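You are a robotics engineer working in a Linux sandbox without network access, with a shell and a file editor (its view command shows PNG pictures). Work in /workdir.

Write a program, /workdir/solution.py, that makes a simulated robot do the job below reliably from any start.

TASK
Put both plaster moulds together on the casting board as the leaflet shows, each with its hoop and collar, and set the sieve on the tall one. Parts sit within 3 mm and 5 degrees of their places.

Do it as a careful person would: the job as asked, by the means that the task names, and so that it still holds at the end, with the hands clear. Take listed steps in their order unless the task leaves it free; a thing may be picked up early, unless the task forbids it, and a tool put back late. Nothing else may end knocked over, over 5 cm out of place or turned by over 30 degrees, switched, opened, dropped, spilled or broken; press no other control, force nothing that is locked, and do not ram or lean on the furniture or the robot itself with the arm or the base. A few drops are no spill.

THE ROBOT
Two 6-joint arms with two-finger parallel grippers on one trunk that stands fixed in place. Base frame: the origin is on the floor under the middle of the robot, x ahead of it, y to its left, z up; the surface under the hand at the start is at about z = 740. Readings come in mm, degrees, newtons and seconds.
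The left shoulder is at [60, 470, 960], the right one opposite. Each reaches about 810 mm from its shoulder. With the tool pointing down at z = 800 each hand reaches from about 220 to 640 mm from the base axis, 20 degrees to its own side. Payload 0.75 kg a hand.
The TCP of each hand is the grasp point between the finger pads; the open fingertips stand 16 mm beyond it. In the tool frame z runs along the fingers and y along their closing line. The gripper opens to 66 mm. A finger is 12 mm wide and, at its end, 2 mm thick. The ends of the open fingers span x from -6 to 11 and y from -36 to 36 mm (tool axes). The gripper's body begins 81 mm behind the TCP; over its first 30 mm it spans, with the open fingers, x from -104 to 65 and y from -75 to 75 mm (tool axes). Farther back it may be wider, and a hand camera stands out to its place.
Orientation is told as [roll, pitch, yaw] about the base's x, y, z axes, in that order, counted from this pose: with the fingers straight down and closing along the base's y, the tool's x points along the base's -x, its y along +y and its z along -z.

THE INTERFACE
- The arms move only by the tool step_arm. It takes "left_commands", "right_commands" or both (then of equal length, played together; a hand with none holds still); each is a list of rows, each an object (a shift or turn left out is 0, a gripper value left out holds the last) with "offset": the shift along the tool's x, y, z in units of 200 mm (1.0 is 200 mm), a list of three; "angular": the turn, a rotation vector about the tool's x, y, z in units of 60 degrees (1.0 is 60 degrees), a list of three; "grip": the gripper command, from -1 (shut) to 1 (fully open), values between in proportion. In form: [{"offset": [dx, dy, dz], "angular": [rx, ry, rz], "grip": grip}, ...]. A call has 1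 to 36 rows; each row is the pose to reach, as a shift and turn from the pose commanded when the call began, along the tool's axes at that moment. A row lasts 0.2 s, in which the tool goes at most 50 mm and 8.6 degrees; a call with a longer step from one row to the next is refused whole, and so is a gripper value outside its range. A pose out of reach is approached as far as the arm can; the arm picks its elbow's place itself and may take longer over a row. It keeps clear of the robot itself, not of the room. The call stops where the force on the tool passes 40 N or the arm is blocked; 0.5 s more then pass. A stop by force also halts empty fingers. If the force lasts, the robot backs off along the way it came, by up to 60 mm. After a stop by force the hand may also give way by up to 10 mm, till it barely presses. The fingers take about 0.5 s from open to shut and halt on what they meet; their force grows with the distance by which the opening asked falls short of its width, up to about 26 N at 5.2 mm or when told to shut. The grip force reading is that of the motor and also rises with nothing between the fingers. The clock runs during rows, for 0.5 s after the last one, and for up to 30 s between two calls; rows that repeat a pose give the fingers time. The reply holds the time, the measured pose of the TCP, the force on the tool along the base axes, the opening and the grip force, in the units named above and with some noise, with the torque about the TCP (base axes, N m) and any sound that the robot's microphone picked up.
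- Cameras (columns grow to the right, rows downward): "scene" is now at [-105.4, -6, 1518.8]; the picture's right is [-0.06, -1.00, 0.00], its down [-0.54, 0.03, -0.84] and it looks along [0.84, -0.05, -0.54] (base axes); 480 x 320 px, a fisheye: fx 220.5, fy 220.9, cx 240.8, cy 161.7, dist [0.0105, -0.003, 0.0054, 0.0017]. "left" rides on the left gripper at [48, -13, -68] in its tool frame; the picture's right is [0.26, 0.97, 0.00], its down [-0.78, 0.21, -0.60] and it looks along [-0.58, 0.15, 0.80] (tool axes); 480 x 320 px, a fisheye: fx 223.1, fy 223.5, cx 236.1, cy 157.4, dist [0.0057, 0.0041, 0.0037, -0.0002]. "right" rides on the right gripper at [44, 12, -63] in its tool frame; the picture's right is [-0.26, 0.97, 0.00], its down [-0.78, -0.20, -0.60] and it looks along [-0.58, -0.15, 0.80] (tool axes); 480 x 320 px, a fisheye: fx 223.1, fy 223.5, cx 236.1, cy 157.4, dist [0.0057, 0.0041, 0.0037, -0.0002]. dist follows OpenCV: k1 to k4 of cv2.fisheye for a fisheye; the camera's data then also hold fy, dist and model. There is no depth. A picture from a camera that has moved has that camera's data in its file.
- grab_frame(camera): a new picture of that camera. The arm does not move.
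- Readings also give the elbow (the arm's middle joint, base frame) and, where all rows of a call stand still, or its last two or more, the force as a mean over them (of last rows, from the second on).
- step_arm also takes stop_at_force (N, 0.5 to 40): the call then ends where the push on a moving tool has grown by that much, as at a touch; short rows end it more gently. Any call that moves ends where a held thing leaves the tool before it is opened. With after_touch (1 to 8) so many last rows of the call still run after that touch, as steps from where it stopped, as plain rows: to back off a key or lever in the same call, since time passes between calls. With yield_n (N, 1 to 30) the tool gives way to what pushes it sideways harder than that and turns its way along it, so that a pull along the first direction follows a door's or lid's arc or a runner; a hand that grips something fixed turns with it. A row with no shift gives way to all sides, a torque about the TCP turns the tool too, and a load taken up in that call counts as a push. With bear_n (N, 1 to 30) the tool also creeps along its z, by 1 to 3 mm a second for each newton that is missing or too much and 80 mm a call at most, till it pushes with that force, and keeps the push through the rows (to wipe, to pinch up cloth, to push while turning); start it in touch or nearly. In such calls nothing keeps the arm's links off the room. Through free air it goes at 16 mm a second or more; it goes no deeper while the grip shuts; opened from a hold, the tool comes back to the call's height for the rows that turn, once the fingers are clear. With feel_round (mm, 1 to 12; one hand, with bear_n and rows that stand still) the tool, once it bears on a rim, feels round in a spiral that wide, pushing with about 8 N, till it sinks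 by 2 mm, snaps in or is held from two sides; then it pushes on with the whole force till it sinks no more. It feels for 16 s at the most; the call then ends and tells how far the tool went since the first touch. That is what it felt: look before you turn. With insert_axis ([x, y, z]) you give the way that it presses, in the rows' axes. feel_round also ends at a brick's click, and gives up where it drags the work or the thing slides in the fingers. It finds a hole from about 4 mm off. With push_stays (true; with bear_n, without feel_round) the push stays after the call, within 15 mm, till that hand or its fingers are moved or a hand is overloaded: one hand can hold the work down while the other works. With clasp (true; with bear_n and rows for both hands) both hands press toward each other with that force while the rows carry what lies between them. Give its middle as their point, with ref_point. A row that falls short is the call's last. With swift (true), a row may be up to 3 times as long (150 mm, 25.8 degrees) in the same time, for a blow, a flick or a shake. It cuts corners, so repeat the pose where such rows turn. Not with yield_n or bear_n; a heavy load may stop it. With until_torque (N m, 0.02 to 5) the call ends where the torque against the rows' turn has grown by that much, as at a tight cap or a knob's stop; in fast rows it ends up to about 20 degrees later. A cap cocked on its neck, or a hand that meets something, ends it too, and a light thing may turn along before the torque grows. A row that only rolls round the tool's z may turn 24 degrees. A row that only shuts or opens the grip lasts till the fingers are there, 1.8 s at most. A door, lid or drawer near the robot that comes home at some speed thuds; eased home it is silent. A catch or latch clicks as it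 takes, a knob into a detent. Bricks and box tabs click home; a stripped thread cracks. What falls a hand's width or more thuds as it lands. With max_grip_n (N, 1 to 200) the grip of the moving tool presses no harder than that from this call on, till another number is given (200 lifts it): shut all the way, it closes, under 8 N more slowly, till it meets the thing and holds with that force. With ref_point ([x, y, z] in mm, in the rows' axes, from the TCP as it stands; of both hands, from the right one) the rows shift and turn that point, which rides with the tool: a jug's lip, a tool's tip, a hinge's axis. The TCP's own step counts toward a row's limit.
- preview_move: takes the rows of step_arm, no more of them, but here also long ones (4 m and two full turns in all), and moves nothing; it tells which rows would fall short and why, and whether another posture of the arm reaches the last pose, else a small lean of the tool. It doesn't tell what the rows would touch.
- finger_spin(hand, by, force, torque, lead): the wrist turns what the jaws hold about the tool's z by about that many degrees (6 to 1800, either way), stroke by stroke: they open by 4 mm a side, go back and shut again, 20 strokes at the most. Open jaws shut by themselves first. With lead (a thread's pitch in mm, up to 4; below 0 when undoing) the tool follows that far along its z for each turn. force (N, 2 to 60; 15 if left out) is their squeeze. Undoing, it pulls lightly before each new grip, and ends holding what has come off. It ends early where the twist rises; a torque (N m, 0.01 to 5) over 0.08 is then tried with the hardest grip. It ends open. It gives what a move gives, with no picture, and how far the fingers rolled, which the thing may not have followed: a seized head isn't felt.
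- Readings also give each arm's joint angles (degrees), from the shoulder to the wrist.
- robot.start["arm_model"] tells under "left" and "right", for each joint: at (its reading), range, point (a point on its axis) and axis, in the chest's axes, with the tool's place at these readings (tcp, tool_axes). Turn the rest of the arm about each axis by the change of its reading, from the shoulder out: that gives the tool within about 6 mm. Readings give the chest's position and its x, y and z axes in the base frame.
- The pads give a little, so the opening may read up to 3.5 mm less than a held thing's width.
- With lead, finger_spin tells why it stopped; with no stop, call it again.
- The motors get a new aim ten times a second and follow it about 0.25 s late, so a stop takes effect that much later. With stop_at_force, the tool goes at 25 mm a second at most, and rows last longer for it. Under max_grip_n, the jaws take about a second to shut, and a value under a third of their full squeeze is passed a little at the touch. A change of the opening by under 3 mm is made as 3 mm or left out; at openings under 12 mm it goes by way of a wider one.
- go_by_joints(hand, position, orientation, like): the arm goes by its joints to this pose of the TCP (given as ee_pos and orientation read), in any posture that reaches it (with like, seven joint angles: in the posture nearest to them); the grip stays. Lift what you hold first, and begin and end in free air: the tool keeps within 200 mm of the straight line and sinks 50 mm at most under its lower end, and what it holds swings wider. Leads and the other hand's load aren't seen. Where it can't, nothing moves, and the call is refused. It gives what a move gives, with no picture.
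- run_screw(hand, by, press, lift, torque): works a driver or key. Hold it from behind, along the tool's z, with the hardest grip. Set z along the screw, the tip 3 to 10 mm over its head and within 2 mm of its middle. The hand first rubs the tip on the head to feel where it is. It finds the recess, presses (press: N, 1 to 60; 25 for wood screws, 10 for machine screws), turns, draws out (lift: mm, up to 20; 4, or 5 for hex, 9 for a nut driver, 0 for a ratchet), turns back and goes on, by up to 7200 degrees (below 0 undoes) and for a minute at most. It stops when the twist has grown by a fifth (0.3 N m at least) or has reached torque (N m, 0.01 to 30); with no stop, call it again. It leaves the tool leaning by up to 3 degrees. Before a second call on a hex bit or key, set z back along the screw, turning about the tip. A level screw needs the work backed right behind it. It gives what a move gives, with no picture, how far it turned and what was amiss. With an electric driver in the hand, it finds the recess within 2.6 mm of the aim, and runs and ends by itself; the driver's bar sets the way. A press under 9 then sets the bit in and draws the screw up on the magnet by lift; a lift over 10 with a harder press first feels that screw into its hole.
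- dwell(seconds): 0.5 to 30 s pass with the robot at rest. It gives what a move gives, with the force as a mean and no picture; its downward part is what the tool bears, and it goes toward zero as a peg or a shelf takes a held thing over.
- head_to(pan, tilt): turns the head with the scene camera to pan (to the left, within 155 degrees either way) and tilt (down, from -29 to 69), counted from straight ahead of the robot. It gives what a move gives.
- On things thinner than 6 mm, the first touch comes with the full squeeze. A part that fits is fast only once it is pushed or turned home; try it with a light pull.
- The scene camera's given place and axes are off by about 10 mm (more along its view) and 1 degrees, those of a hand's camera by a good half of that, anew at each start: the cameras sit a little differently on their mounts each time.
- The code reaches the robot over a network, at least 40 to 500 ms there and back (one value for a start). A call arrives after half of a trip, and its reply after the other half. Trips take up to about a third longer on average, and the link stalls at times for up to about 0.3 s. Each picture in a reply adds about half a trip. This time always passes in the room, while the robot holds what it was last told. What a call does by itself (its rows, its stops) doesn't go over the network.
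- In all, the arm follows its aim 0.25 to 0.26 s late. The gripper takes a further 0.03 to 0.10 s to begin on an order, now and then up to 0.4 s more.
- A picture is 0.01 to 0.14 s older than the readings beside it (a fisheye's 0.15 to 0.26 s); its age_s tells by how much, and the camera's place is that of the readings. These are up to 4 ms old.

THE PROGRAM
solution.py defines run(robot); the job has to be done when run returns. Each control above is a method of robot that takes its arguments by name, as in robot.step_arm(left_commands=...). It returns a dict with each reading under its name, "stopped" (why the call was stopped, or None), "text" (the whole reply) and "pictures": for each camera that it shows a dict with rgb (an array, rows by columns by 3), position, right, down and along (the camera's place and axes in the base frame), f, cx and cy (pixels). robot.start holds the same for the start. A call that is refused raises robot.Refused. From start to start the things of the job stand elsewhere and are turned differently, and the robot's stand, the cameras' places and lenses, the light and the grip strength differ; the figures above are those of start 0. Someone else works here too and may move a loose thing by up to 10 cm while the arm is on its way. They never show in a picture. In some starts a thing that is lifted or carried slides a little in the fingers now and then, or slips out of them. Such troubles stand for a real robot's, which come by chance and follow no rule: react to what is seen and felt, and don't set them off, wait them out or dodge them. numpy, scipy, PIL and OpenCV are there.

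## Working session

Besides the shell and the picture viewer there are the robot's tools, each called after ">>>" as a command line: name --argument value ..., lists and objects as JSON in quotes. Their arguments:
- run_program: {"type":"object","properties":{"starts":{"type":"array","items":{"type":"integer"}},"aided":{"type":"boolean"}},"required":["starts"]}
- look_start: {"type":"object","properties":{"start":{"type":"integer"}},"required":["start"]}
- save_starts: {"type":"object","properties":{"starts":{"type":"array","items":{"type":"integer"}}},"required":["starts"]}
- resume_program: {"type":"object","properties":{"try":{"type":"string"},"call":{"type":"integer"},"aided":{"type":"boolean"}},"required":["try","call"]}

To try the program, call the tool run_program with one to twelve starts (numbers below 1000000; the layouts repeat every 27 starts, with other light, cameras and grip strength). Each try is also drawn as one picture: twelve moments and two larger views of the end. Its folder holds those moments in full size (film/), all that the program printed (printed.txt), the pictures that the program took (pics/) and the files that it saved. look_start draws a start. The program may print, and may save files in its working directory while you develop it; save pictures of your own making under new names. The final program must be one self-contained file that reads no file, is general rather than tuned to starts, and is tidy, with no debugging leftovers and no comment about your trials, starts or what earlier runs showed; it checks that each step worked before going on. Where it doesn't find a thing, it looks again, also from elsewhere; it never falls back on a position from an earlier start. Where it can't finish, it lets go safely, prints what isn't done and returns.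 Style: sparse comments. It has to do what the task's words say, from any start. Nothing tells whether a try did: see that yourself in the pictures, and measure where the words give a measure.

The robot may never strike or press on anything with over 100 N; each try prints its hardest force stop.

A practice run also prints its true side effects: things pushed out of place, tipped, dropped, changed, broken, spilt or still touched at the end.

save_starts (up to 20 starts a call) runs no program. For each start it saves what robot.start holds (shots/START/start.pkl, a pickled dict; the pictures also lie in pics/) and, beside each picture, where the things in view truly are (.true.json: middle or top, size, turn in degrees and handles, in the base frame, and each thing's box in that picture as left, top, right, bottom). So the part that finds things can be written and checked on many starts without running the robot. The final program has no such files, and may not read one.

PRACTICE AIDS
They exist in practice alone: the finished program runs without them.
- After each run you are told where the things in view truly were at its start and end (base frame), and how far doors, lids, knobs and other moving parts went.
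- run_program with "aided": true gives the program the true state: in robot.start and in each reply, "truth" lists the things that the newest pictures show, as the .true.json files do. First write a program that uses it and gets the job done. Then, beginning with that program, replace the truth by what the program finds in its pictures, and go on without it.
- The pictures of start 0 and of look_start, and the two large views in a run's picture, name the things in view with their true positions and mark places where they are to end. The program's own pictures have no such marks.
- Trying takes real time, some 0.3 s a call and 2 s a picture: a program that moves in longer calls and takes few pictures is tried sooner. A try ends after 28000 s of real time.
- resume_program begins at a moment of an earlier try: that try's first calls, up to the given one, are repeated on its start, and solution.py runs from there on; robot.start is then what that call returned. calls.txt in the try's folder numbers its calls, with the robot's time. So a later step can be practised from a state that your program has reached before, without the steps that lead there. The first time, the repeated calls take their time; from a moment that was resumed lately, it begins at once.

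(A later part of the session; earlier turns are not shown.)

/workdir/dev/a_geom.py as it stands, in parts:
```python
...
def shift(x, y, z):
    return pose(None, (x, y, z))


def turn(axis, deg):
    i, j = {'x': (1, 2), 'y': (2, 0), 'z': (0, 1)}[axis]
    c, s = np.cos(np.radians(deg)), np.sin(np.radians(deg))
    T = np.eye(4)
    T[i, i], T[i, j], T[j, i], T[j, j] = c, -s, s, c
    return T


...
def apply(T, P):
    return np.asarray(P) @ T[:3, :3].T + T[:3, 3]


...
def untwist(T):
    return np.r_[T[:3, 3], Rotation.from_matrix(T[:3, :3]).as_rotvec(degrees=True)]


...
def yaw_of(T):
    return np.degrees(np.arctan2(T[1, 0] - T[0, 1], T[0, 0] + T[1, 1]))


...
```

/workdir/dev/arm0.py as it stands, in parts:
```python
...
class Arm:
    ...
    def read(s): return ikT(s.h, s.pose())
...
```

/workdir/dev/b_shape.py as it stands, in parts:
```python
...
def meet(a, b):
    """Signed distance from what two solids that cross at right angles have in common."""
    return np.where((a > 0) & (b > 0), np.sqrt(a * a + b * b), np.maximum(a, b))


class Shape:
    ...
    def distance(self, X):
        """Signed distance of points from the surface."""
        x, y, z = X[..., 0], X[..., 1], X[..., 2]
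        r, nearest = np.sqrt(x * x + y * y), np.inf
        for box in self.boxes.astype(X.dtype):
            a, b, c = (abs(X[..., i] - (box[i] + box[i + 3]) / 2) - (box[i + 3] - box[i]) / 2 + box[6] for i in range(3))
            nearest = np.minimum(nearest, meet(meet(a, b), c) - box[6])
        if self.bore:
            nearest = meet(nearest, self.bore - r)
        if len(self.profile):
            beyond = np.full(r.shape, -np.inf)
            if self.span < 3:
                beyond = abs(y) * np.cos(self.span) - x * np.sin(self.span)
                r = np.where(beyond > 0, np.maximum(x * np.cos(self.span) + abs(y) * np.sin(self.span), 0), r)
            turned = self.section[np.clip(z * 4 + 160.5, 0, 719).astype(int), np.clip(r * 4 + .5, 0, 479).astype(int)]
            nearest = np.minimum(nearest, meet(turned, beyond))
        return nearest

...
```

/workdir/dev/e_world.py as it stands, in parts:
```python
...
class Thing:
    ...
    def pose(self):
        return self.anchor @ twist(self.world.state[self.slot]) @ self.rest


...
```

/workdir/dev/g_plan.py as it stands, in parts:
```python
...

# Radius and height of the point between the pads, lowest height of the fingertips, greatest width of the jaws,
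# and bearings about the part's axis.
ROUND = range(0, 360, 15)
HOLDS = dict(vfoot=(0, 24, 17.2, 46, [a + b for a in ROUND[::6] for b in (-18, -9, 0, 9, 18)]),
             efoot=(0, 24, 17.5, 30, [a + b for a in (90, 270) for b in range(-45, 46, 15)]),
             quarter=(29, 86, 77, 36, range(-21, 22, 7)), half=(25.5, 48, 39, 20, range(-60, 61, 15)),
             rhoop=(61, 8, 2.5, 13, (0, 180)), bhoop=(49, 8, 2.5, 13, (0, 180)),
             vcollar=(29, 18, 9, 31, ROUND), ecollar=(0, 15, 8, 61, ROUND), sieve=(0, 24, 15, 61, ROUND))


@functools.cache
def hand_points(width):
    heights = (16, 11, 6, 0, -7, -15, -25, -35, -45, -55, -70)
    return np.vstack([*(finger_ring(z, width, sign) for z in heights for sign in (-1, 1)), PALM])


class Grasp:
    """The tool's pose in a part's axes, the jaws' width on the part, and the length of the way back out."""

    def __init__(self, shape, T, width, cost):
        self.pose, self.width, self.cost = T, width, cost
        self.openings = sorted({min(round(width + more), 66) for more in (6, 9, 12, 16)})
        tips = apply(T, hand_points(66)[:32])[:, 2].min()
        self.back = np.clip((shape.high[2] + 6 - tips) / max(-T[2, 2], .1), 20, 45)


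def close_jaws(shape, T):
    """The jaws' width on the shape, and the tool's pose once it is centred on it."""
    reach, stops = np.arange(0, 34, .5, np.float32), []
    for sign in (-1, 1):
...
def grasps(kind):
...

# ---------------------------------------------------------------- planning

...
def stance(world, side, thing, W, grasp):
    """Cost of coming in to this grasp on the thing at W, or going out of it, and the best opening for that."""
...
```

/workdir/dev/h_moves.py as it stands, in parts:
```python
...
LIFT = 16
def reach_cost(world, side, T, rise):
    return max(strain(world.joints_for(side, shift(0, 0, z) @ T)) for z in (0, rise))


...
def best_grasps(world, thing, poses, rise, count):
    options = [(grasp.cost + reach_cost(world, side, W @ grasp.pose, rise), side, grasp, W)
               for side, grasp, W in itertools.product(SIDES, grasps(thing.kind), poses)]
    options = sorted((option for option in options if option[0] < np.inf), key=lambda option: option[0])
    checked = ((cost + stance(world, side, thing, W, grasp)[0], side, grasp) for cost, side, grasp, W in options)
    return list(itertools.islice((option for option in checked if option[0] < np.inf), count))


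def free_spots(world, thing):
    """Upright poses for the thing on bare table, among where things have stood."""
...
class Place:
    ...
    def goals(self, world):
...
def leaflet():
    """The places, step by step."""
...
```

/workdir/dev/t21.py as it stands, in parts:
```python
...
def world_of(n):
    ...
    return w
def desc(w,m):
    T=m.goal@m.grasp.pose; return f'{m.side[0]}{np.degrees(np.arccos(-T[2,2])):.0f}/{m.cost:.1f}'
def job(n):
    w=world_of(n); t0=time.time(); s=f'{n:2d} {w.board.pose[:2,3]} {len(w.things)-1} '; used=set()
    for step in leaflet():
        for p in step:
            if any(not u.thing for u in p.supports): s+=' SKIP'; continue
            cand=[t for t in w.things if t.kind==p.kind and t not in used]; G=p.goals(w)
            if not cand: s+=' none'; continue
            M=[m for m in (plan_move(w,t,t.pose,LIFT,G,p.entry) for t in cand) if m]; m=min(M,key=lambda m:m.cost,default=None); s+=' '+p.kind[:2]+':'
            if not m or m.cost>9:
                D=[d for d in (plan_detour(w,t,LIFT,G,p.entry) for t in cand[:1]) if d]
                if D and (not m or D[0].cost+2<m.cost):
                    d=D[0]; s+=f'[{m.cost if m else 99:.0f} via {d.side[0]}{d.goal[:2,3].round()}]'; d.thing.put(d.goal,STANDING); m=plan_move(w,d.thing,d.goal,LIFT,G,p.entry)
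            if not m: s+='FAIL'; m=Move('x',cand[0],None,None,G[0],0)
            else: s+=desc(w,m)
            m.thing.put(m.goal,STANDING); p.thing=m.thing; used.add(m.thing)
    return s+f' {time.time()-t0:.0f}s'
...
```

View /workdir/start0/pics/000_scene.png

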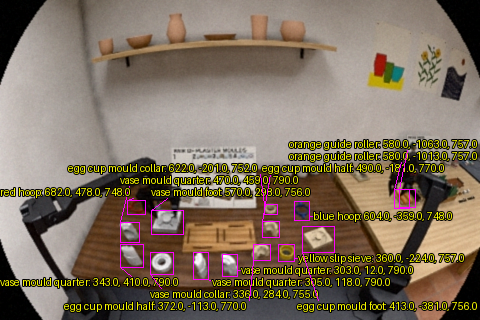

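```bash
cd /workdir/dev; export OMP_NUM_THREADS=1 OPENBLAS_NUM_THREADS=1; cat > t22.py <<'E'
from t21 import *
def job2(n,kind,idx=0):
    w=world_of(n); used=set()
    for step in leaflet():
        for p in step:
            cand=[t for t in w.things if t.kind==p.kind and t not in used]; G=p.goals(w)
            if p.kind==kind and len(cand)<=1+idx:
                t=cand[0]; print(kind,untwist(t.pose)[:3],yaw_of(t.pose),'goals',[ (g[:3,3],yaw_of(g)) for g in G])
                for side in SIDES:
                    for g in grasps(kind):
                        a=reach_cost(w,side,t.pose@g.pose,LIFT); b=[reach_cost(w,side,W@g.pose,p.entry) for W in G]
                        if a<np.inf or min(b)<np.inf:
                            print(side,'lean %.0f'%np.degrees(np.arccos(-g.pose[2,2])),g.pose[:3,3].round(),g.pose[:3,2].round(2),'w %.1f'%g.width,'take %.1f'%a,'st %.1f'%(stance(w,side,t,t.pose,g)[0] if a<np.inf else np.inf),'put',np.round(b,1),[round(stance(w,side,t,W,g)[0],1) if c<np.inf else '-' for W,c in zip(G,b)])
                return
            t=cand[0]; t.put(G[0],STANDING); p.thing=t; used.add(t)
job2(int(sys.argv[1]),sys.argv[2])
E
python3 t22.py 0 rhoop; python3 t22.py 1 bhoop
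```

```text
rhoop [682. 478. 740.] 105.00000000000001 goals [(array([475. , 120. , 828.2]), np.float64(90.0)), (array([475. , 120. , 828.2]), np.float64(-90.00000000000001))]
left lean 20 [58.  0. 20.] [ 0.34  0.   -0.94] w 11.2 take inf st inf put [0.4 0.2] [inf, inf]
left lean 20 [-58.   0.  20.] [-0.34  0.   -0.94] w 11.2 take inf st inf put [0.2 0.4] [inf, inf]
left lean 15 [59.  0. 20.] [ 0.26  0.   -0.97] w 11.2 take inf st inf put [0.3 0.3] [inf, inf]
left lean 15 [-59.   0.  20.] [-0.26  0.   -0.97] w 11.2 take inf st inf put [0.3 0.3] [inf, inf]
left lean 10 [60.  0. 19.] [ 0.17  0.   -0.98] w 11.2 take inf st inf put [0.2 0.6] [np.float64(2.2), np.float64(2.2)]
left lean 10 [-60.   0.  19.] [-0.17  0.   -0.98] w 11.2 take inf st inf put [0.6 0.2] [np.float64(2.2), np.float64(2.2)]
left lean 5 [61.  0. 19.] [ 0.09  0.   -1.  ] w 11.2 take inf st inf put [0.1 1.6] [np.float64(0.3), np.float64(0.3)]
left lean 5 [-61.   0.  19.] [-0.09  0.   -1.  ] w 11.2 take inf st inf put [1.6 0.1] [np.float64(0.3), np.float64(0.3)]
left lean 0 [62.  0. 18.] [ 0.  0. -1.] w 11.2 take inf st inf put [0.1 6.8] [np.float64(0.1), np.float64(0.1)]
left lean 0 [-62.   0.  18.] [-0.  0. -1.] w 11.2 take inf st inf put [6.8 0.1] [np.float64(0.1), np.float64(0.1)]
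left lean 5 [63.  0. 19.] [-0.09  0.   -1.  ] w 11.2 take inf st inf put [0.1 inf] [np.float64(0.0), '-']
left lean 5 [-63.   0.  19.] [ 0.09 -0.   -1.  ] w 11.2 take inf st inf put [inf 0.1] ['-', np.float64(0.0)]
left lean 10 [64.  0. 19.] [-0.17  0.   -0.98] w 11.2 take inf st inf put [0.1 inf] [np.float64(0.0), '-']
left lean 10 [-64.   0.  19.] [ 0.17 -0.   -0.98] w 11.2 take inf st inf put [inf 0.1] ['-', np.float64(0.0)]
left lean 15 [65.  0. 19.] [-0.26  0.   -0.97] w 11.2 take inf st inf put [0.1 inf] [np.float64(0.0), '-']
left lean 15 [-65.   0.  19.] [ 0.26 -0.   -0.97] w 11.2 take inf st inf put [inf 0.1] ['-', np.float64(0.0)]
left lean 20 [66.  0. 19.] [-0.34  0.   -0.94] w 11.2 take inf st inf put [0.1 inf] [np.float64(0.0), '-']
left lean 20 [-66.   0.  19.] [ 0.34 -0.   -0.94] w 11.2 take inf st inf put [inf 0.1] ['-', np.float64(0.0)]
left lean 25 [67.  0. 19.] [-0.42  0.   -0.91] w 11.2 take inf st inf put [0.1 inf] [np.float64(0.0), '-']
left lean 25 [-67.   0.  19.] [ 0.42 -0.   -0.91] w 11.2 take inf st inf put [inf 0.1] ['-', np.float64(0.0)]
left lean 30 [69.  0. 19.] [-0.5   0.   -0.87] w 11.2 take inf st inf put [0.1 inf] [np.float64(0.0), '-']
left lean 30 [-69.   0.  19.] [ 0.5  -0.   -0.87] w 11.2 take inf st inf put [inf 0.1] ['-', np.float64(0.0)]
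left lean 35 [70.  0. 18.] [-0.57  0.   -0.82] w 11.2 take inf st inf put [0.1 inf] [np.float64(0.0), '-']
left lean 35 [-70.   0.  18.] [ 0.57 -0.   -0.82] w 11.2 take inf st inf put [inf 0.1] ['-', np.float64(0.0)]
left lean 40 [71.  0. 18.] [-0.64  0.   -0.77] w 11.2 take inf st inf put [0.1 inf] [np.float64(0.0), '-']
left lean 40 [-71.   0.  18.] [ 0.64 -0.   -0.77] w 11.2 take inf st inf put [inf 0.1] ['-', np.float64(0.0)]
left lean 45 [72.  0. 17.] [-0.71  0.   -0.71] w 11.2 take inf st inf put [0.1 inf] [np.float64(0.0), '-']
left lean 45 [-72.   0.  17.] [ 0.71 -0.   -0.71] w 11.2 take inf st inf put [inf 0.1] ['-', np.float64(0.0)]
left lean 50 [73.  0. 16.] [-0.77  0.   -0.64] w 11.2 take inf st inf put [0.1 inf] [np.float64(0.0), '-']
left lean 50 [-73.   0.  16.] [ 0.77 -0.   -0.64] w 11.2 take inf st inf put [inf 0.1] ['-', np.float64(0.0)]
left lean 50 [71. -0. 18.] [-0.77  0.   -0.64] w 11.2 take inf st inf put [0.1 inf] [np.float64(0.0), '-']
left lean 50 [-71.   0.  18.] [ 0.77 -0.   -0.64] w 11.2 take inf st inf put [inf 0.1] ['-', np.float64(0.0)]
left lean 45 [70. -0. 19.] [-0.71  0.   -0.71] w 11.2 take inf st inf put [0.1 inf] [np.float64(0.0), '-']
left lean 45 [-70.   0.  19.] [ 0.71 -0.   -0.71] w 11.2 take inf st inf put [inf 0.1] ['-', np.float64(0.0)]
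left lean 40 [69. -0. 19.] [-0.64  0.   -0.77] w 11.2 take inf st inf put [0.1 inf] [np.float64(0.0), '-']
left lean 40 [-69.   0.  19.] [ 0.64 -0.   -0.77] w 11.2 take inf st inf put [inf 0.1] ['-', np.float64(0.0)]
left lean 35 [68. -0. 20.] [-0.57  0.   -0.82] w 11.2 take inf st inf put [0.1 inf] [np.float64(0.0), '-']
left lean 35 [-68.   0.  20.] [ 0.57 -0.   -0.82] w 11.2 take inf st inf put [inf 0.1] ['-', np.float64(0.0)]
left lean 30 [66. -0. 20.] [-0.5   0.   -0.87] w 11.2 take inf st inf put [0.1 inf] [np.float64(0.0), '-']
left lean 30 [-66.   0.  20.] [ 0.5  -0.   -0.87] w 11.2 take inf st inf put [inf 0.1] ['-', np.float64(0.0)]
left lean 25 [65. -0. 20.] [-0.42  0.   -0.91] w 11.2 take inf st inf put [0.1 inf] [np.float64(0.0), '-']
left lean 25 [-65.   0.  20.] [ 0.42 -0.   -0.91] w 11.2 take inf st inf put [inf 0.1] ['-', np.float64(0.0)]
left lean 20 [64. -0. 20.] [-0.34  0.   -0.94] w 11.2 take inf st inf put [0.1 inf] [np.float64(0.0), '-']
left lean 20 [-64.   0.  20.] [ 0.34 -0.   -0.94] w 11.2 take inf st inf put [inf 0.1] ['-', np.float64(0.0)]
left lean 15 [63. -0. 20.] [-0.26  0.   -0.97] w 11.2 take inf st inf put [0.1 inf] [np.float64(0.0), '-']
left lean 15 [-63.   0.  20.] [ 0.26 -0.   -0.97] w 11.2 take inf st inf put [inf 0.1] ['-', np.float64(0.0)]
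left lean 10 [62. -0. 19.] [-0.17  0.   -0.98] w 11.2 take inf st inf put [0.1 inf] [np.float64(0.1), '-']
left lean 10 [-62.   0.  19.] [ 0.17 -0.   -0.98] w 11.2 take inf st inf put [inf 0.1] ['-', np.float64(0.1)]
left lean 5 [61.  0. 19.] [-0.09  0.   -1.  ] w 11.2 take inf st inf put [0.1 inf] [np.float64(0.2), '-']
left lean 5 [-61.   0.  19.] [ 0.09 -0.   -1.  ] w 11.2 take inf st inf put [inf 0.1] ['-', np.float64(0.2)]
left lean 0 [60.  0. 18.] [-0.  0. -1.] w 11.2 take inf st inf put [0.1 5.2] [np.float64(0.7), np.float64(0.7)]
left lean 0 [-60.   0.  18.] [ 0. -0. -1.] w 11.2 take inf st inf put [5.2 0.1] [np.float64(0.7), np.float64(0.7)]
left lean 5 [59.  0. 19.] [ 0.09 -0.   -1.  ] w 11.2 take inf st inf put [0.1 1.4] [inf, inf]
left lean 5 [-59.   0.  19.] [-0.09  0.   -1.  ] w 11.2 take inf st inf put [1.4 0.1] [inf, inf]
left lean 10 [58.  0. 19.] [ 0.17 -0.   -0.98] w 11.2 take inf st inf put [0.1 0.6] [inf, inf]
left lean 10 [-58.   0.  19.] [-0.17  0.   -0.98] w 11.2 take inf st inf put [0.6 0.1] [inf, inf]
left lean 15 [57.  0. 19.] [ 0.26 -0.   -0.97] w 11.2 take inf st inf put [0.2 0.3] [inf, inf]
left lean 15 [-57.   0.  19.] [-0.26  0.   -0.97] w 11.2 take inf st inf put [0.3 0.2] [inf, inf]
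right lean 35 [70.  0. 18.] [-0.57  0.   -0.82] w 11.2 take inf st inf put [inf 1.9] ['-', np.float64(0.0)]
right lean 35 [-70.   0.  18.] [ 0.57 -0.   -0.82] w 11.2 take inf st inf put [1.9 inf] [np.float64(0.0), '-']
right lean 40 [71.  0. 18.] [-0.64  0.   -0.77] w 11.2 take inf st inf put [inf 0.9] ['-', np.float64(0.0)]
right lean 40 [-71.   0.  18.] [ 0.64 -0.   -0.77] w 11.2 take inf st inf put [0.9 inf] [np.float64(0.0), '-']
right lean 45 [72.  0. 17.] [-0.71  0.   -0.71] w 11.2 take inf st inf put [inf 0.6] ['-', np.float64(0.0)]
right lean 45 [-72.   0.  17.] [ 0.71 -0.   -0.71] w 11.2 take inf st inf put [0.6 inf] [np.float64(0.0), '-']
right lean 50 [73.  0. 16.] [-0.77  0.   -0.64] w 11.2 take inf st inf put [inf 0.6] ['-', inf]
right lean 50 [-73.   0.  16.] [ 0.77 -0.   -0.64] w 11.2 take inf st inf put [0.6 inf] [inf, '-']
right lean 50 [71. -0. 18.] [-0.77  0.   -0.64] w 11.2 take inf st inf put [inf 0.6] ['-', inf]
right lean 50 [-71.   0.  18.] [ 0.77 -0.   -0.64] w 11.2 take inf st inf put [0.6 inf] [inf, '-']
right lean 45 [70. -0. 19.] [-0.71  0.   -0.71] w 11.2 take inf st inf put [inf 0.7] ['-', inf]
right lean 45 [-70.   0.  19.] [ 0.71 -0.   -0.71] w 11.2 take inf st inf put [0.7 inf] [inf, '-']
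right lean 40 [69. -0. 19.] [-0.64  0.   -0.77] w 11.2 take inf st inf put [inf 0.9] ['-', np.float64(0.0)]
right lean 40 [-69.   0.  19.] [ 0.64 -0.   -0.77] w 11.2 take inf st inf put [0.9 inf] [np.float64(0.0), '-']
right lean 35 [68. -0. 20.] [-0.57  0.   -0.82] w 11.2 take inf st inf put [inf 2.1] ['-', np.float64(0.0)]
right lean 35 [-68.   0.  20.] [ 0.57 -0.   -0.82] w 11.2 take inf st inf put [2.1 inf] [np.float64(0.0), '-']
bhoop [ 681. -356.  740.] -78.0 goals [(array([525. , -30. , 800.1]), np.float64(90.0)), (array([525. , -30. , 800.1]), np.float64(-90.00000000000001))]
left lean 25 [55.  0. 19.] [-0.42  0.   -0.91] w 11.4 take inf st inf put [ 3. inf] [inf, '-']
left lean 25 [-55.   0.  19.] [ 0.42 -0.   -0.91] w 11.4 take inf st inf put [inf  3.] ['-', inf]
left lean 30 [57.  0. 19.] [-0.5   0.   -0.87] w 11.4 take inf st inf put [1.3 inf] [inf, '-']
left lean 30 [-57.   0.  19.] [ 0.5  -0.   -0.87] w 11.4 take inf st inf put [inf 1.3] ['-', inf]
left lean 35 [58.  0. 18.] [-0.57  0.   -0.82] w 11.4 take inf st inf put [0.9 inf] [inf, '-']
left lean 35 [-58.   0.  18.] [ 0.57 -0.   -0.82] w 11.4 take inf st inf put [inf 0.9] ['-', inf]
left lean 40 [59.  0. 18.] [-0.64  0.   -0.77] w 11.4 take inf st inf put [0.7 inf] [inf, '-']
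left lean 40 [-59.   0.  18.] [ 0.64 -0.   -0.77] w 11.4 take inf st inf put [inf 0.7] ['-', inf]
left lean 45 [60.  0. 17.] [-0.71  0.   -0.71] w 11.4 take inf st inf put [0.6 inf] [inf, '-']
left lean 45 [-60.   0.  17.] [ 0.71 -0.   -0.71] w 11.4 take inf st inf put [inf 0.6] ['-', inf]
left lean 50 [61.  0. 16.] [-0.77  0.   -0.64] w 11.4 take inf st inf put [0.6 inf] [inf, '-']
left lean 50 [-61.   0.  16.] [ 0.77 -0.   -0.64] w 11.4 take inf st inf put [inf 0.6] ['-', inf]
left lean 50 [59. -0. 18.] [-0.77  0.   -0.64] w 11.4 take inf st inf put [0.6 inf] [inf, '-']
left lean 50 [-59.   0.  18.] [ 0.77 -0.   -0.64] w 11.4 take inf st inf put [inf 0.6] ['-', inf]
left lean 45 [58. -0. 19.] [-0.71  0.   -0.71] w 11.4 take inf st inf put [0.6 inf] [inf, '-']
left lean 45 [-58.   0.  19.] [ 0.71 -0.   -0.71] w 11.4 take inf st inf put [inf 0.6] ['-', inf]
left lean 40 [57. -0. 19.] [-0.64  0.   -0.77] w 11.4 take inf st inf put [0.7 inf] [inf, '-']
left lean 40 [-57.   0.  19.] [ 0.64 -0.   -0.77] w 11.4 take inf st inf put [inf 0.7] ['-', inf]
left lean 35 [56. -0. 20.] [-0.57  0.   -0.82] w 11.4 take inf st inf put [0.9 inf] [inf, '-']
left lean 35 [-56.   0.  20.] [ 0.57 -0.   -0.82] w 11.4 take inf st inf put [inf 0.9] ['-', inf]
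left lean 30 [54. -0. 20.] [-0.5   0.   -0.87] w 11.4 take inf st inf put [1.4 inf] [inf, '-']
left lean 30 [-54.   0.  20.] [ 0.5  -0.   -0.87] w 11.4 take inf st inf put [inf 1.4] ['-', inf]
left lean 25 [53. -0. 20.] [-0.42  0.   -0.91] w 11.4 take inf st inf put [3.5 inf] [inf, '-']
left lean 25 [-53.   0.  20.] [ 0.42 -0.   -0.91] w 11.4 take inf st inf put [inf 3.5] ['-', inf]
right lean 10 [52.  0. 19.] [-0.17  0.   -0.98] w 11.4 take inf st inf put [inf 2.4] ['-', np.float64(0.0)]
right lean 10 [-52.   0.  19.] [ 0.17 -0.   -0.98] w 11.4 take inf st inf put [2.4 inf] [np.float64(0.0), '-']
right lean 15 [53.  0. 19.] [-0.26  0.   -0.97] w 11.4 take inf st inf put [inf  1.] ['-', np.float64(0.0)]
right lean 15 [-53.   0.  19.] [ 0.26 -0.   -0.97] w 11.4 take inf st inf put [ 1. inf] [np.float64(0.0), '-']
right lean 20 [54.  0. 19.] [-0.34  0.   -0.94] w 11.4 take inf st inf put [inf 0.6] ['-', np.float64(0.0)]
right lean 20 [-54.   0.  19.] [ 0.34 -0.   -0.94] w 11.4 take inf st inf put [0.6 inf] [np.float64(0.0), '-']
right lean 25 [55.  0. 19.] [-0.42  0.   -0.91] w 11.4 take inf st inf put [inf 0.4] ['-', np.float64(0.0)]
right lean 25 [-55.   0.  19.] [ 0.42 -0.   -0.91] w 11.4 take inf st inf put [0.4 inf] [np.float64(0.0), '-']
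right lean 30 [57.  0. 19.] [-0.5   0.   -0.87] w 11.4 take inf st inf put [inf 0.3] ['-', np.float64(0.0)]
right lean 30 [-57.   0.  19.] [ 0.5  -0.   -0.87] w 11.4 take inf st inf put [0.3 inf] [np.float64(0.0), '-']
right lean 35 [58.  0. 18.] [-0.57  0.   -0.82] w 11.4 take inf st inf put [inf 0.3] ['-', np.float64(0.0)]
right lean 35 [-58.   0.  18.] [ 0.57 -0.   -0.82] w 11.4 take inf st inf put [0.3 inf] [np.float64(0.0), '-']
right lean 40 [59.  0. 18.] [-0.64  0.   -0.77] w 11.4 take inf st inf put [inf 0.3] ['-', np.float64(0.0)]
right lean 40 [-59.   0.  18.] [ 0.64 -0.   -0.77] w 11.4 take inf st inf put [0.3 inf] [np.float64(0.0), '-']
right lean 45 [60.  0. 17.] [-0.71  0.   -0.71] w 11.4 take inf st inf put [inf 0.3] ['-', np.float64(0.0)]
right lean 45 [-60.   0.  17.] [ 0.71 -0.   -0.71] w 11.4 take inf st inf put [0.3 inf] [np.float64(0.0), '-']
right lean 50 [61.  0. 16.] [-0.77  0.   -0.64] w 11.4 take inf st inf put [inf 0.3] ['-', np.float64(0.0)]
right lean 50 [-61.   0.  16.] [ 0.77 -0.   -0.64] w 11.4 take inf st inf put [0.3 inf] [np.float64(0.0), '-']
right lean 50 [59. -0. 18.] [-0.77  0.   -0.64] w 11.4 take inf st inf put [inf 0.3] ['-', np.float64(0.0)]
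right lean 50 [-59.   0.  18.] [ 0.77 -0.   -0.64] w 11.4 take inf st inf put [0.3 inf] [np.float64(0.0), '-']
right lean 45 [58. -0. 19.] [-0.71  0.   -0.71] w 11.4 take inf st inf put [inf 0.3] ['-', np.float64(0.0)]
right lean 45 [-58.   0.  19.] [ 0.71 -0.   -0.71] w 11.4 take inf st inf put [0.3 inf] [np.float64(0.0), '-']
right lean 40 [57. -0. 19.] [-0.64  0.   -0.77] w 11.4 take inf st inf put [inf 0.3] ['-', np.float64(0.0)]
right lean 40 [-57.   0.  19.] [ 0.64 -0.   -0.77] w 11.4 take inf st inf put [0.3 inf] [np.float64(0.0), '-']
right lean 35 [56. -0. 20.] [-0.57  0.   -0.82] w 11.4 take inf st inf put [inf 0.3] ['-', np.float64(0.0)]
right lean 35 [-56.   0.  20.] [ 0.57 -0.   -0.82] w 11.4 take inf st inf put [0.3 inf] [np.float64(0.0), '-']
right lean 30 [54. -0. 20.] [-0.5   0.   -0.87] w 11.4 take inf st inf put [inf 0.3] ['-', np.float64(0.0)]
right lean 30 [-54.   0.  20.] [ 0.5  -0.   -0.87] w 11.4 take inf st inf put [0.3 inf] [np.float64(0.0), '-']
right lean 25 [53. -0. 20.] [-0.42  0.   -0.91] w 11.4 take inf st inf put [inf 0.4] ['-', np.float64(0.0)]
right lean 25 [-53.   0.  20.] [ 0.42 -0.   -0.91] w 11.4 take inf st inf put [0.4 inf] [np.float64(0.0), '-']
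right lean 20 [52. -0. 20.] [-0.34  0.   -0.94] w 11.4 take inf st inf put [inf 0.6] ['-', np.float64(0.0)]
right lean 20 [-52.   0.  20.] [ 0.34 -0.   -0.94] w 11.4 take inf st inf put [0.6 inf] [np.float64(0.0), '-']
right lean 15 [51. -0. 20.] [-0.26  0.   -0.97] w 11.4 take inf st inf put [inf 1.1] ['-', np.float64(0.0)]
right lean 15 [-51.   0.  20.] [ 0.26 -0.   -0.97] w 11.4 take inf st inf put [1.1 inf] [np.float64(0.0), '-']
right lean 10 [50. -0. 19.] [-0.17  0.   -0.98] w 11.4 take inf st inf put [inf 2.7] ['-', np.float64(0.0)]
right lean 10 [-50.   0.  19.] [ 0.17 -0.   -0.98] w 11.4 take inf st inf put [2.7 inf] [np.float64(0.0), '-']
```

```bash
cd /workdir/dev; export OMP_NUM_THREADS=1 OPENBLAS_NUM_THREADS=1; python3 - <<'E'
import re
s=open('g_plan.py').read()
s=s.replace('''# Radius and height of the point between the pads, lowest height of the fingertips, greatest width of the jaws,
# and bearings about the part's axis.
ROUND = range(0, 360, 15)
HOLDS = dict(vfoot=(0, 24, 17.2, 46, [a + b for a in ROUND[::6] for b in (-18, -9, 0, 9, 18)]),
             efoot=(0, 24, 17.5, 30, [a + b for a in (90, 270) for b in range(-45, 46, 15)]),
             quarter=(29, 86, 77, 36, range(-21, 22, 7)), half=(25.5, 48, 39, 20, range(-60, 61, 15)),
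             rhoop=(61, 8, 2.5, 13, (0, 180)), bhoop=(49, 8, 2.5, 13, (0, 180)),
             vcollar=(29, 18, 9, 31, ROUND), ecollar=(0, 15, 8, 61, ROUND), sieve=(0, 24, 15, 61, ROUND))
''','''# Kind, radius and height of the point between the pads, lowest height of the fingertips, greatest width of the jaws,
# bearings about the part's axis, and whether the jaws close along the radius.
ROUND = range(0, 360, 15)
HOOP_WALL = [a for a in ROUND if 20 < a % 180 < 160]
HOLDS = [('vfoot', 0, 24, 17.2, 46, [a + b for a in ROUND[::6] for b in (-18, -9, 0, 9, 18)], True),
         ('efoot', 0, 24, 17.5, 30, [a + b for a in (90, 270) for b in range(-45, 46, 15)], True),
         ('quarter', 29, 86, 77, 36, range(-21, 22, 7), True), ('half', 25.5, 48, 39, 20, range(-60, 61, 15), True),
         ('rhoop', 61, 8, 2.5, 13, (0, 180), False), ('rhoop', 46.6, 8, 2.5, 7, HOOP_WALL, True),
         ('bhoop', 49, 8, 2.5, 13, (0, 180), False), ('bhoop', 34.7, 8, 2.5, 7, HOOP_WALL, True),
         ('vcollar', 29, 18, 9, 31, ROUND, True), ('ecollar', 0, 15, 8, 61, ROUND, True), ('sieve', 0, 24, 15, 61, ROUND, True)]
''')
a=s.index('@functools.cache\ndef grasps'); b=s.index('# ---------------------------------------------------------------- planning')
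s=s[:a]+'''@functools.cache
def grasps(kind):
    shape, found = SHAPES[kind], []
    for radius, height, floor, widest, bearings, radial in (hold[1:] for hold in HOLDS if hold[0] == kind):
        sector = shape.span < 3
        for flip, lean, bearing in itertools.product((0, 180) if radius else (0,), range(-50, 51, 5), bearings if sector else bearings[:1]):
            R = turn('z', flip + 90 * radial) @ DOWN @ turn('y', lean)
            tip = apply(R, [(FINGER[0, 1], 0, 16), (FINGER[0, 2], 0, 16)])
            offset = (floor - height + np.ptp(tip[:, 2]) / 2) / R[2, 2] * R[:3, 2] - tip.mean(0)
            options = [(*close_jaws(shape, turn('z', bearing) @ shift(radius, aside, height) @ shift(*offset) @ R), abs(aside))
                       for aside in (range(-6, 7, 2) if radius and radial else (0,))]
            width, T, _ = min(options, key=lambda option: option[0] + .25 * option[2])
            if width < widest:
                cost = (lean / 28) ** 2 + .6 * sector * (bearing / max(bearings)) ** 2 + (width < 7)
                found += [Grasp(shape, turn('z', other - bearing) @ T, width, cost) for other in ([bearing] if sector else bearings)]
    return found


'''+s[b:]
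open('g_plan.py','w').write(s)
E
cat > t22.py <<'E'
from t21 import *
from collections import Counter
def why(w,t,G,entry):
    print(t.kind,apply(t.pose,t.shape.middle).round(),round(yaw_of(t.pose)),'goals',[(g[:3,3].round(),round(yaw_of(g))) for g in G[:2]])
    for side in SIDES:
        take=[];put=[];both=[]
        for g in grasps(t.kind):
            lean=round(np.degrees(np.arccos(-g.pose[2,2])))
            a=reach_cost(w,side,t.pose@g.pose,LIFT); b=[reach_cost(w,side,W@g.pose,entry) for W in G]
            sa=stance(w,side,t,t.pose,g)[0] if a<np.inf else np.inf; sb=min([c+stance(w,side,t,W,g)[0] for W,c in zip(G,b) if c<np.inf],default=np.inf)
            if a<np.inf: take.append((round(a+sa,1),lean))
            if min(b)<np.inf: put.append((round(sb,1),lean))
            if a+sa+sb<np.inf: both.append((round(a+sa+sb+g.cost,1),lean))
        f=lambda L:(len(L),sum(c<np.inf for c,_ in L),' '.join(f'{c}/{l}' for c,l in sorted(L)[:5]))
        print(' ',side,'take',f(take),'put',f(put),'both',f(both))
E
sed -i "s/if not m: s+='FAIL';/if not m: s+='FAIL'; DEBUG and __import__('t22').why(w,cand[0],G,p.entry);/; s/^def desc/DEBUG=1\ndef desc/" t21.py; python3 t21.py 0 1 4 6 7 8
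```

```text
 0 [475.  50.] 13  vf:l5/3.2 ef:r20/4.2 ha:r15/1.6 ha:r10/1.9 qu:l10/0.7 qu:l10/0.7 qu:l0/0.9 qu:l5/1.1 bh:r5/2.1 rh:FAIL ec:r35/3.1 vc:l5/1.0 si:r45/6.1 48s
 1 [525.  50.] 13  vf:l10/3.7 ef:r20/5.6 ha:r20/3.0 ha:r20/2.5 qu:l20/1.6 qu:l15/1.4 qu:l10/1.3 qu:FAIL bh:FAIL rh:l10/2.3 ec:r20/3.1 vc:l10/1.2 si:[99 via r[380. -40.]]l15/2.1 35s
 4 [525. -50.] 13  vf:l25/5.4 ef:r10/3.9 ha:r5/1.7 ha:r10/0.8 qu:l35/3.9 qu:l30/3.2 qu:l25/2.6 qu:l15/8.6 bh:r10/2.0 rh:l20/2.5 ec:r10/1.8 vc:l25/2.3 si:r40/4.2 15s
 6 [475.   0.] 13  vf:l15/4.2 ef:r10/3.6 ha:r10/1.9 ha:r5/0.5 qu:l10/1.7 qu:l20/1.4 qu:l5/0.9 qu:l5/1.6 bh:r5/1.9 rh:l5/1.7 ec:r35/3.3 vc:l5/1.0 si:r40/4.2 18s
 7 [475.   0.] 13  vf:l10/3.5 ef:r10/3.4 ha:r10/0.8 ha:r5/0.9 qu:l20/1.5 qu:l10/1.9 qu:l5/1.1 qu:[99 via r[293.  94.]]l5/1.3 bh:r0/2.0 rh:l5/1.8 ec:r10/2.0 vc:l5/0.8 si:r40/4.3 28s
 8 [575.  50.] 13  vf:l20/4.9 ef:r30/6.3 ha:r30/3.8 ha:r30/4.4 qu:l25/3.2 qu:l25/2.5 qu:l20/2.2 qu:l20/1.9 bh:r35/5.7 rh:l20/2.9 ec:r35/3.9 vc:l20/1.7 si:[99 via r[416. -40.]]l25/2.8 15s
```

```bash
cd /workdir/dev; export OMP_NUM_THREADS=1 OPENBLAS_NUM_THREADS=1; python3 -u t21.py 0 1
```

```text
quarter [637.  96. 793.] 144 goals [(array([525., 120., 770.]), 90)]
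  left take (0, 0, '') put (169, np.int64(95), '0.3/10 0.3/10 0.3/10 0.3/10 0.4/15') both (0, 0, '')
  right take (0, 0, '') put (0, 0, '') both (0, 0, '')
bhoop [ 681. -356.  748.] -78 goals [(array([525., -30., 800.]), 90), (array([525., -30., 800.]), -90)]
  left take (0, 0, '') put (134, np.int64(0), 'inf/25 inf/25 inf/25 inf/25 inf/25') both (0, 0, '')
  right take (132, np.int64(118), '1.5/25 1.5/25 1.5/25 1.5/25 1.5/25') put (298, np.int64(36), '0.3/35 0.3/35 0.3/35 0.3/35 0.3/40') both (0, 0, '')
rhoop [682. 478. 748.] 105 goals [(array([475., 120., 828.]), 90), (array([475., 120., 828.]), -90)]
  left take (218, np.int64(196), '1.3/30 1.4/20 1.4/20 1.4/20 1.4/20') put (694, np.int64(48), '0.1/0 0.1/0 0.1/5 0.1/5 0.1/10') both (0, 0, '')
  right take (0, 0, '') put (62, np.int64(10), '0.7/45 0.7/45 0.9/40 0.9/40 0.9/40') both (0, 0, '')
 0 [475.  50.] 13  vf:l5/3.2 ef:r20/4.2 ha:r15/1.6 ha:r10/1.9 qu:l10/0.7 qu:l10/0.7 qu:l0/0.9 qu:l5/1.1 bh:r5/2.1 rh:FAIL ec:r35/3.1 vc:l5/1.0 si:r45/6.1 53s
 1 [525.  50.] 13  vf:l10/3.7 ef:r20/5.6 ha:r20/3.0 ha:r20/2.5 qu:l20/1.6 qu:l15/1.4 qu:l10/1.3 qu:FAIL bh:FAIL rh:l10/2.3 ec:r20/3.1 vc:l10/1.2 si:[99 via r[380. -40.]]l15/2.1 38s
```

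```bash
cd /workdir/dev; export OMP_NUM_THREADS=1 OPENBLAS_NUM_THREADS=1; python3 - <<'E'
s=open('g_plan.py').read()
s=s.replace("""('quarter', 29, 86, 77, 36, range(-21, 22, 7), True), ('half',""","""('quarter', 29, 86, 77, 36, range(-21, 22, 7), True), ('quarter', 31.4, 84, 75, 64, (0,), False),
         ('half',""").replace(".6 * sector * (bearing / max(bearings)) ** 2 + (width < 7)",".6 * sector * (bearing / max(*bearings, 1)) ** 2 + (not 7 < width < 61)")
open('g_plan.py','w').write(s)
E
cat > t23.py <<'E'
from t21 import *
w=world_of(0); used=set()
for step in leaflet():
    for p in step:
        cand=[t for t in w.things if t.kind==p.kind and t not in used]; G=p.goals(w); t=cand[0]
        if p.kind=='rhoop':
            t0=time.time(); ends = best_grasps(w, t, [t.pose], LIFT, 24), best_grasps(w, t, G[:4], p.entry, 12); print(time.time()-t0)
            spots=free_spots(w,t); print(len(spots),[[(round(c,1),s,round(g.width)) for c,s,g in e] for e in ends])
            sys.exit()
        t.put(G[0],STANDING); p.thing=t; used.add(t)
E
python3 t23.py
```

```text
1.1308238506317139
0 [[(np.float64(2.8), 'left', 4), (np.float64(2.8), 'left', 4), (np.float64(2.8), 'left', 4), (np.float64(2.8), 'left', 4), (np.float64(2.8), 'left', 4), (np.float64(2.9), 'left', 4), (np.float64(2.9), 'left', 4), (np.float64(2.9), 'left', 4), (np.float64(2.9), 'left', 4), (np.float64(2.9), 'left', 4), (np.float64(2.9), 'left', 5), (np.float64(2.9), 'left', 4), (np.float64(2.9), 'left', 4), (np.float64(2.9), 'left', 4), (np.float64(2.9), 'left', 4), (np.float64(2.9), 'left', 4), (np.float64(2.9), 'left', 4), (np.float64(2.9), 'left', 4), (np.float64(2.9), 'left', 4), (np.float64(2.9), 'left', 4), (np.float64(2.9), 'left', 4), (np.float64(2.9), 'left', 4), (np.float64(2.9), 'left', 4), (np.float64(3.0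), 'left', 5)], [(np.float64(0.7), 'left', 11), (np.float64(0.7), 'left', 11), (np.float64(0.1), 'left', 11), (np.float64(0.1), 'left', 11), (np.float64(0.2), 'left', 11), (np.float64(0.2), 'left', 11), (np.float64(0.1), 'left', 11), (np.float64(0.1), 'left', 11), (np.float64(0.4), 'left', 11), (np.float64(0.4), 'left', 11), (np.float64(0.2), 'left', 11), (np.float64(0.2), 'left', 11)]]
```

```bash
cd /workdir/dev; export OMP_NUM_THREADS=1 OPENBLAS_NUM_THREADS=1; python3 - <<'E'
s=open('b_shape.py').read()
s=s.replace("""            nearest = np.minimum(nearest, meet(turned, beyond))""","""            nearest = np.minimum(nearest, meet(turned + np.maximum(r - 120, 0), beyond))""")
open('b_shape.py','w').write(s)
E
timeout 570 python3 -u t21.py 0 1 2 3 5 9 10 11 12 13 14 15 16 17 18 19 20 21 22 23 24 25 26
```

```text
quarter [637.  96. 793.] 144 goals [(array([525., 120., 770.]), 90)]
  left take (4, np.int64(0), 'inf/30 inf/35 inf/40 inf/45') put (195, np.int64(95), '0.3/10 0.3/10 0.3/10 0.3/10 0.4/15') both (0, 0, '')
  right take (0, 0, '') put (0, 0, '') both (0, 0, '')
 0 [475.  50.] 13  vf:l5/3.2 ef:r20/4.2 ha:r15/1.6 ha:r10/1.9 qu:l10/0.7 qu:l10/0.7 qu:l0/0.9 qu:l5/1.1 bh:r5/2.1 rh:[99 via l[488. 320.]]l5/1.7 ec:r35/3.1 vc:l5/1.0 si:r45/6.1 40s
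 1 [525.  50.] 13  vf:l10/3.7 ef:r20/5.6 ha:r20/3.0 ha:r20/2.5 qu:l20/1.6 qu:l15/1.4 qu:l10/1.3 qu:FAIL bh:[99 via r[ 416. -220.]]r20/2.5 rh:l10/2.3 ec:r20/3.1 vc:l10/1.2 si:[99 via r[380. -40.]]l15/2.1 32s
 2 [475.  50.] 13  vf:l5/3.3 ef:r15/4.2 ha:r20/2.6 ha:l25/2.9 qu:l10/1.3 qu:l10/1.4 qu:l5/0.6 qu:l5/0.9 bh:r10/1.8 rh:l5/1.3 ec:r15/2.4 vc:l5/0.7 si:r45/6.4 25s
 3 [475. -50.] 13  vf:l20/4.1 ef:r5/3.2 ha:r5/1.5 ha:r5/1.6 qu:l25/2.7 qu:r25/1.9 qu:l15/1.1 qu:l10/1.9 bh:r0/1.7 rh:l10/2.5 ec:r15/1.8 vc:l15/1.6 si:r25/3.4 22s
 5 [575.   0.] 13  vf:l25/5.0 ef:r30/6.1 ha:r25/2.6 ha:r20/2.3 qu:l35/3.6 qu:l30/3.4 qu:l30/2.6 qu:l25/3.4 bh:r25/5.4 rh:l30/4.4 ec:r35/3.1 vc:l25/2.5 si:r50/9.2 14s
 9 [525.  50.] 13  vf:l10/3.5 ef:r20/4.8 ha:l40/5.3 ha:r20/2.1 qu:l15/1.6 qu:l20/1.3 qu:l5/1.1 qu:l10/1.7 bh:r30/4.9 rh:l5/2.0 ec:r35/3.1 vc:l10/1.6 si:[99 via r[344.  -4.]]l15/1.9 40s
10 [475.   0.] 13  vf:l10/3.6 ef:r5/3.9 ha:r10/1.8 ha:r10/1.7 qu:l25/1.8 qu:l15/1.9 qu:l5/0.7 qu:l10/1.3 bh:r0/1.7 rh:l5/2.1 ec:r35/3.6 vc:l20/1.9 si:r40/4.2 27s
11 [525.   0.] 13  vf:l15/4.3 ef:r15/4.0 ha:r20/3.1 ha:[99 via r[ 425. -204.]]r15/1.3 qu:l25/2.8 qu:l25/2.1 qu:l20/1.1 qu:l15/2.0 bh:r20/2.4 rh:l30/5.8 ec:r15/2.7 vc:l20/1.6 si:r45/5.4 22s
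ecollar [605. 163. 752.] -3 goals [(array([475.,  20., 824.]), 0), (array([475.,  20., 824.]), 15)]
sieve [ 413. -321.  757.] 56 goals [(array([525., 120., 888.]), 0), (array([525., 120., 888.]), 15)]
  left take (121, np.int64(0), 'inf/10 inf/10 inf/10 inf/10 inf/10') put (432, np.int64(360), '0.3/20 0.3/20 0.3/20 0.3/20 0.3/20') both (0, 0, '')
  right take (0, 0, '') put (384, np.int64(312), '0.7/25 0.7/25 0.7/25 0.7/25 0.7/25') both (0, 0, '')
12 [475. 100.] 13  vf:l0/2.9 ef:r25/5.1 ha:l15/2.1 ha:r20/2.4 qu:l10/1.3 qu:l5/1.2 qu:l5/0.6 qu:l0/2.1 bh:r15/2.9 rh:l10/2.3 ec:FAIL vc:l5/0.5 si:[99 via r[308.  32.]]l5/1.4 91s
13 [525.   0.] 13  vf:l15/4.2 ef:r30/5.8 ha:r15/1.9 ha:r10/2.0 qu:l25/2.2 qu:l25/1.7 qu:l15/1.3 qu:l15/2.1 bh:r15/2.0 rh:l15/2.3 ec:r15/2.3 vc:l15/1.6 si:r45/5.7 16s
  left take (0, 0, '') put (480, np.int64(456), '0.1/20 0.1/20 0.1/20 0.1/20 0.1/20') both (0, 0, '')
  right take (436, np.int64(392), '0.1/5 0.1/5 0.1/5 0.1/5 0.1/5') put (24, np.int64(24), '9.0/50 9.0/50 9.0/50 9.0/50 9.0/50') both (0, 0, '')
14 [525.  50.] 13  vf:l15/3.9 ef:r25/5.6 ha:r20/2.4 ha:r20/2.0 qu:l20/1.5 qu:l15/1.7 qu:l5/0.8 qu:l10/2.1 bh:r20/3.0 rh:l10/2.1 ec:r35/3.0 vc:l5/1.0 si:FAIL 70s
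15 [525.   0.] 13  vf:l20/4.2 ef:r25/5.4 ha:r20/1.7 ha:r10/1.7 qu:l25/2.7 qu:l25/2.1 qu:l20/1.6 qu:l15/1.7 bh:r10/2.5 rh:l10/2.6 ec:r15/2.3 vc:l15/1.6 si:r45/5.4 17s
16 [475.  50.] 13  vf:l5/3.5 ef:r15/4.3 ha:r15/1.9 ha:r10/1.4 qu:l10/0.8 qu:l10/1.2 qu:l5/0.6 qu:l10/1.3 bh:r10/1.7 rh:l5/1.5 ec:r15/2.4 vc:l5/0.6 si:r45/6.3 23s
17 [575. -50.] 13  vf:l35/7.3 ef:r30/6.2 ha:r20/2.0 ha:r10/2.1 qu:l50/6.9 qu:l40/4.1 qu:l30/8.5 qu:l30/5.8 bh:r20/3.1 rh:[99 via l[452. 284.]]l40/5.4 ec:r20/2.7 vc:l30/4.8 si:r45/5.3 18s
18 [475.  50.] 13  vf:l5/3.2 ef:r20/4.2 ha:r35/4.8 ha:l40/8.9 qu:l5/0.9 qu:l15/1.0 qu:l5/0.7 qu:l0/1.5 bh:r10/2.4 rh:l5/2.1 ec:r15/2.1 vc:l5/0.7 si:r45/6.1 25s
19 [475. -50.] 13  vf:l20/4.0 ef:r10/3.5 ha:r5/1.6 ha:r5/0.8 qu:l25/2.5 qu:l25/2.2 qu:l15/1.7 qu:l10/2.5 bh:r5/1.7 rh:l10/1.8 ec:r0/1.6 vc:l15/1.6 si:r25/3.2 21s
quarter [364. -59. 793.] 137 goals [(array([475.,  20., 770.]), 90)]
  left take (78, np.int64(33), '0.6/35 0.7/30 0.8/25 1.1/25 1.2/20') put (162, np.int64(73), '0.6/15 0.6/15 0.6/15 0.6/20 0.6/20') both (0, 0, '')
  right take (192, np.int64(170), '0.1/0 0.1/5 0.1/5 0.1/5 0.1/5') put (53, np.int64(2), '7.8/30 8.3/25 inf/25 inf/25 inf/25') both (2, np.int64(2), '10.1/25 11.2/30')
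20 [475. -50.] 13  vf:l20/4.0 ef:r5/3.3 ha:r10/0.9 ha:r0/0.5 qu:l20/2.6 qu:l25/2.6 qu:l20/1.3 qu:FAIL bh:r0/1.8 rh:l5/2.3 ec:r35/3.6 vc:l15/1.7 si:r40/3.7 31s
21 [575.   0.] 13  vf:l25/5.5 ef:r20/4.9 ha:r20/3.1 ha:r20/2.5 qu:l35/4.2 qu:l30/3.0 qu:l30/2.6 qu:l25/2.7 bh:r20/5.0 rh:l30/3.5 ec:r35/3.1 vc:l25/2.6 si:[9 via r[344. -40.]]l30/3.8 20s
22 [475. -50.] 13  vf:l20/4.2 ef:r10/3.7 ha:r5/1.1 ha:r20/2.5 qu:l25/2.4 qu:l25/2.6 qu:l10/1.9 qu:l15/1.4 bh:r5/1.5 rh:l10/2.0 ec:r5/1.4 vc:l20/2.0 si:r25/3.6 19s
23 [475.   0.] 13  vf:l20/4.1 ef:r10/3.9 ha:r10/1.2 ha:r0/1.1 qu:l15/1.4 qu:l20/1.3 qu:l10/1.0 qu:l5/1.4 bh:r5/1.6 rh:l5/1.6 ec:r5/1.7 vc:l5/0.8 si:r40/4.3 18s
24 [525.  50.] 13  vf:l10/3.6 ef:r25/4.7 ha:r20/3.3 ha:r20/2.1 qu:l15/1.8 qu:l20/1.6 qu:l10/0.9 qu:l10/1.0 bh:r15/4.0 rh:l5/2.0 ec:r35/3.0 vc:l5/1.0 si:[99 via r[308.  -4.]]l15/1.9 25s
efoot [ 742. -290.  756.] -116 goals [(array([ 525., -130.,  755.]), 90), (array([ 525., -130.,  755.]), -90)]
  left take (0, 0, '') put (0, 0, '') both (0, 0, '')
25 [525. 100.] 13  vf:l5/3.1 ef:r35/7.1 ha:l25/3.1 ha:l20/2.7 qu:l10/1.1 qu:l10/1.1 qu:l5/0.5 qu:l5/1.5 bh:r20/8.8 rh:l5/1.7 ec:r35/3.7 vc:l5/0.9 si:l30/4.5 23s
  right take (10, np.int64(0), 'inf/35 inf/40 inf/40 inf/40 inf/45') put (270, np.int64(242), '1.6/10 1.6/10 1.6/10 1.6/10 1.6/15') both (0, 0, '')
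26 [525. -50.] 13  vf:l25/5.0 ef:FAIL ha:r15/1.5 ha:r5/1.0 qu:l35/3.3 qu:l30/3.5 qu:l20/3.2 qu:l25/3.0 bh:[99 via r[ 380. -256.]]r10/1.8 rh:l15/3.3 ec:r10/1.7 vc:l25/2.3 si:r40/4.2 22s
```

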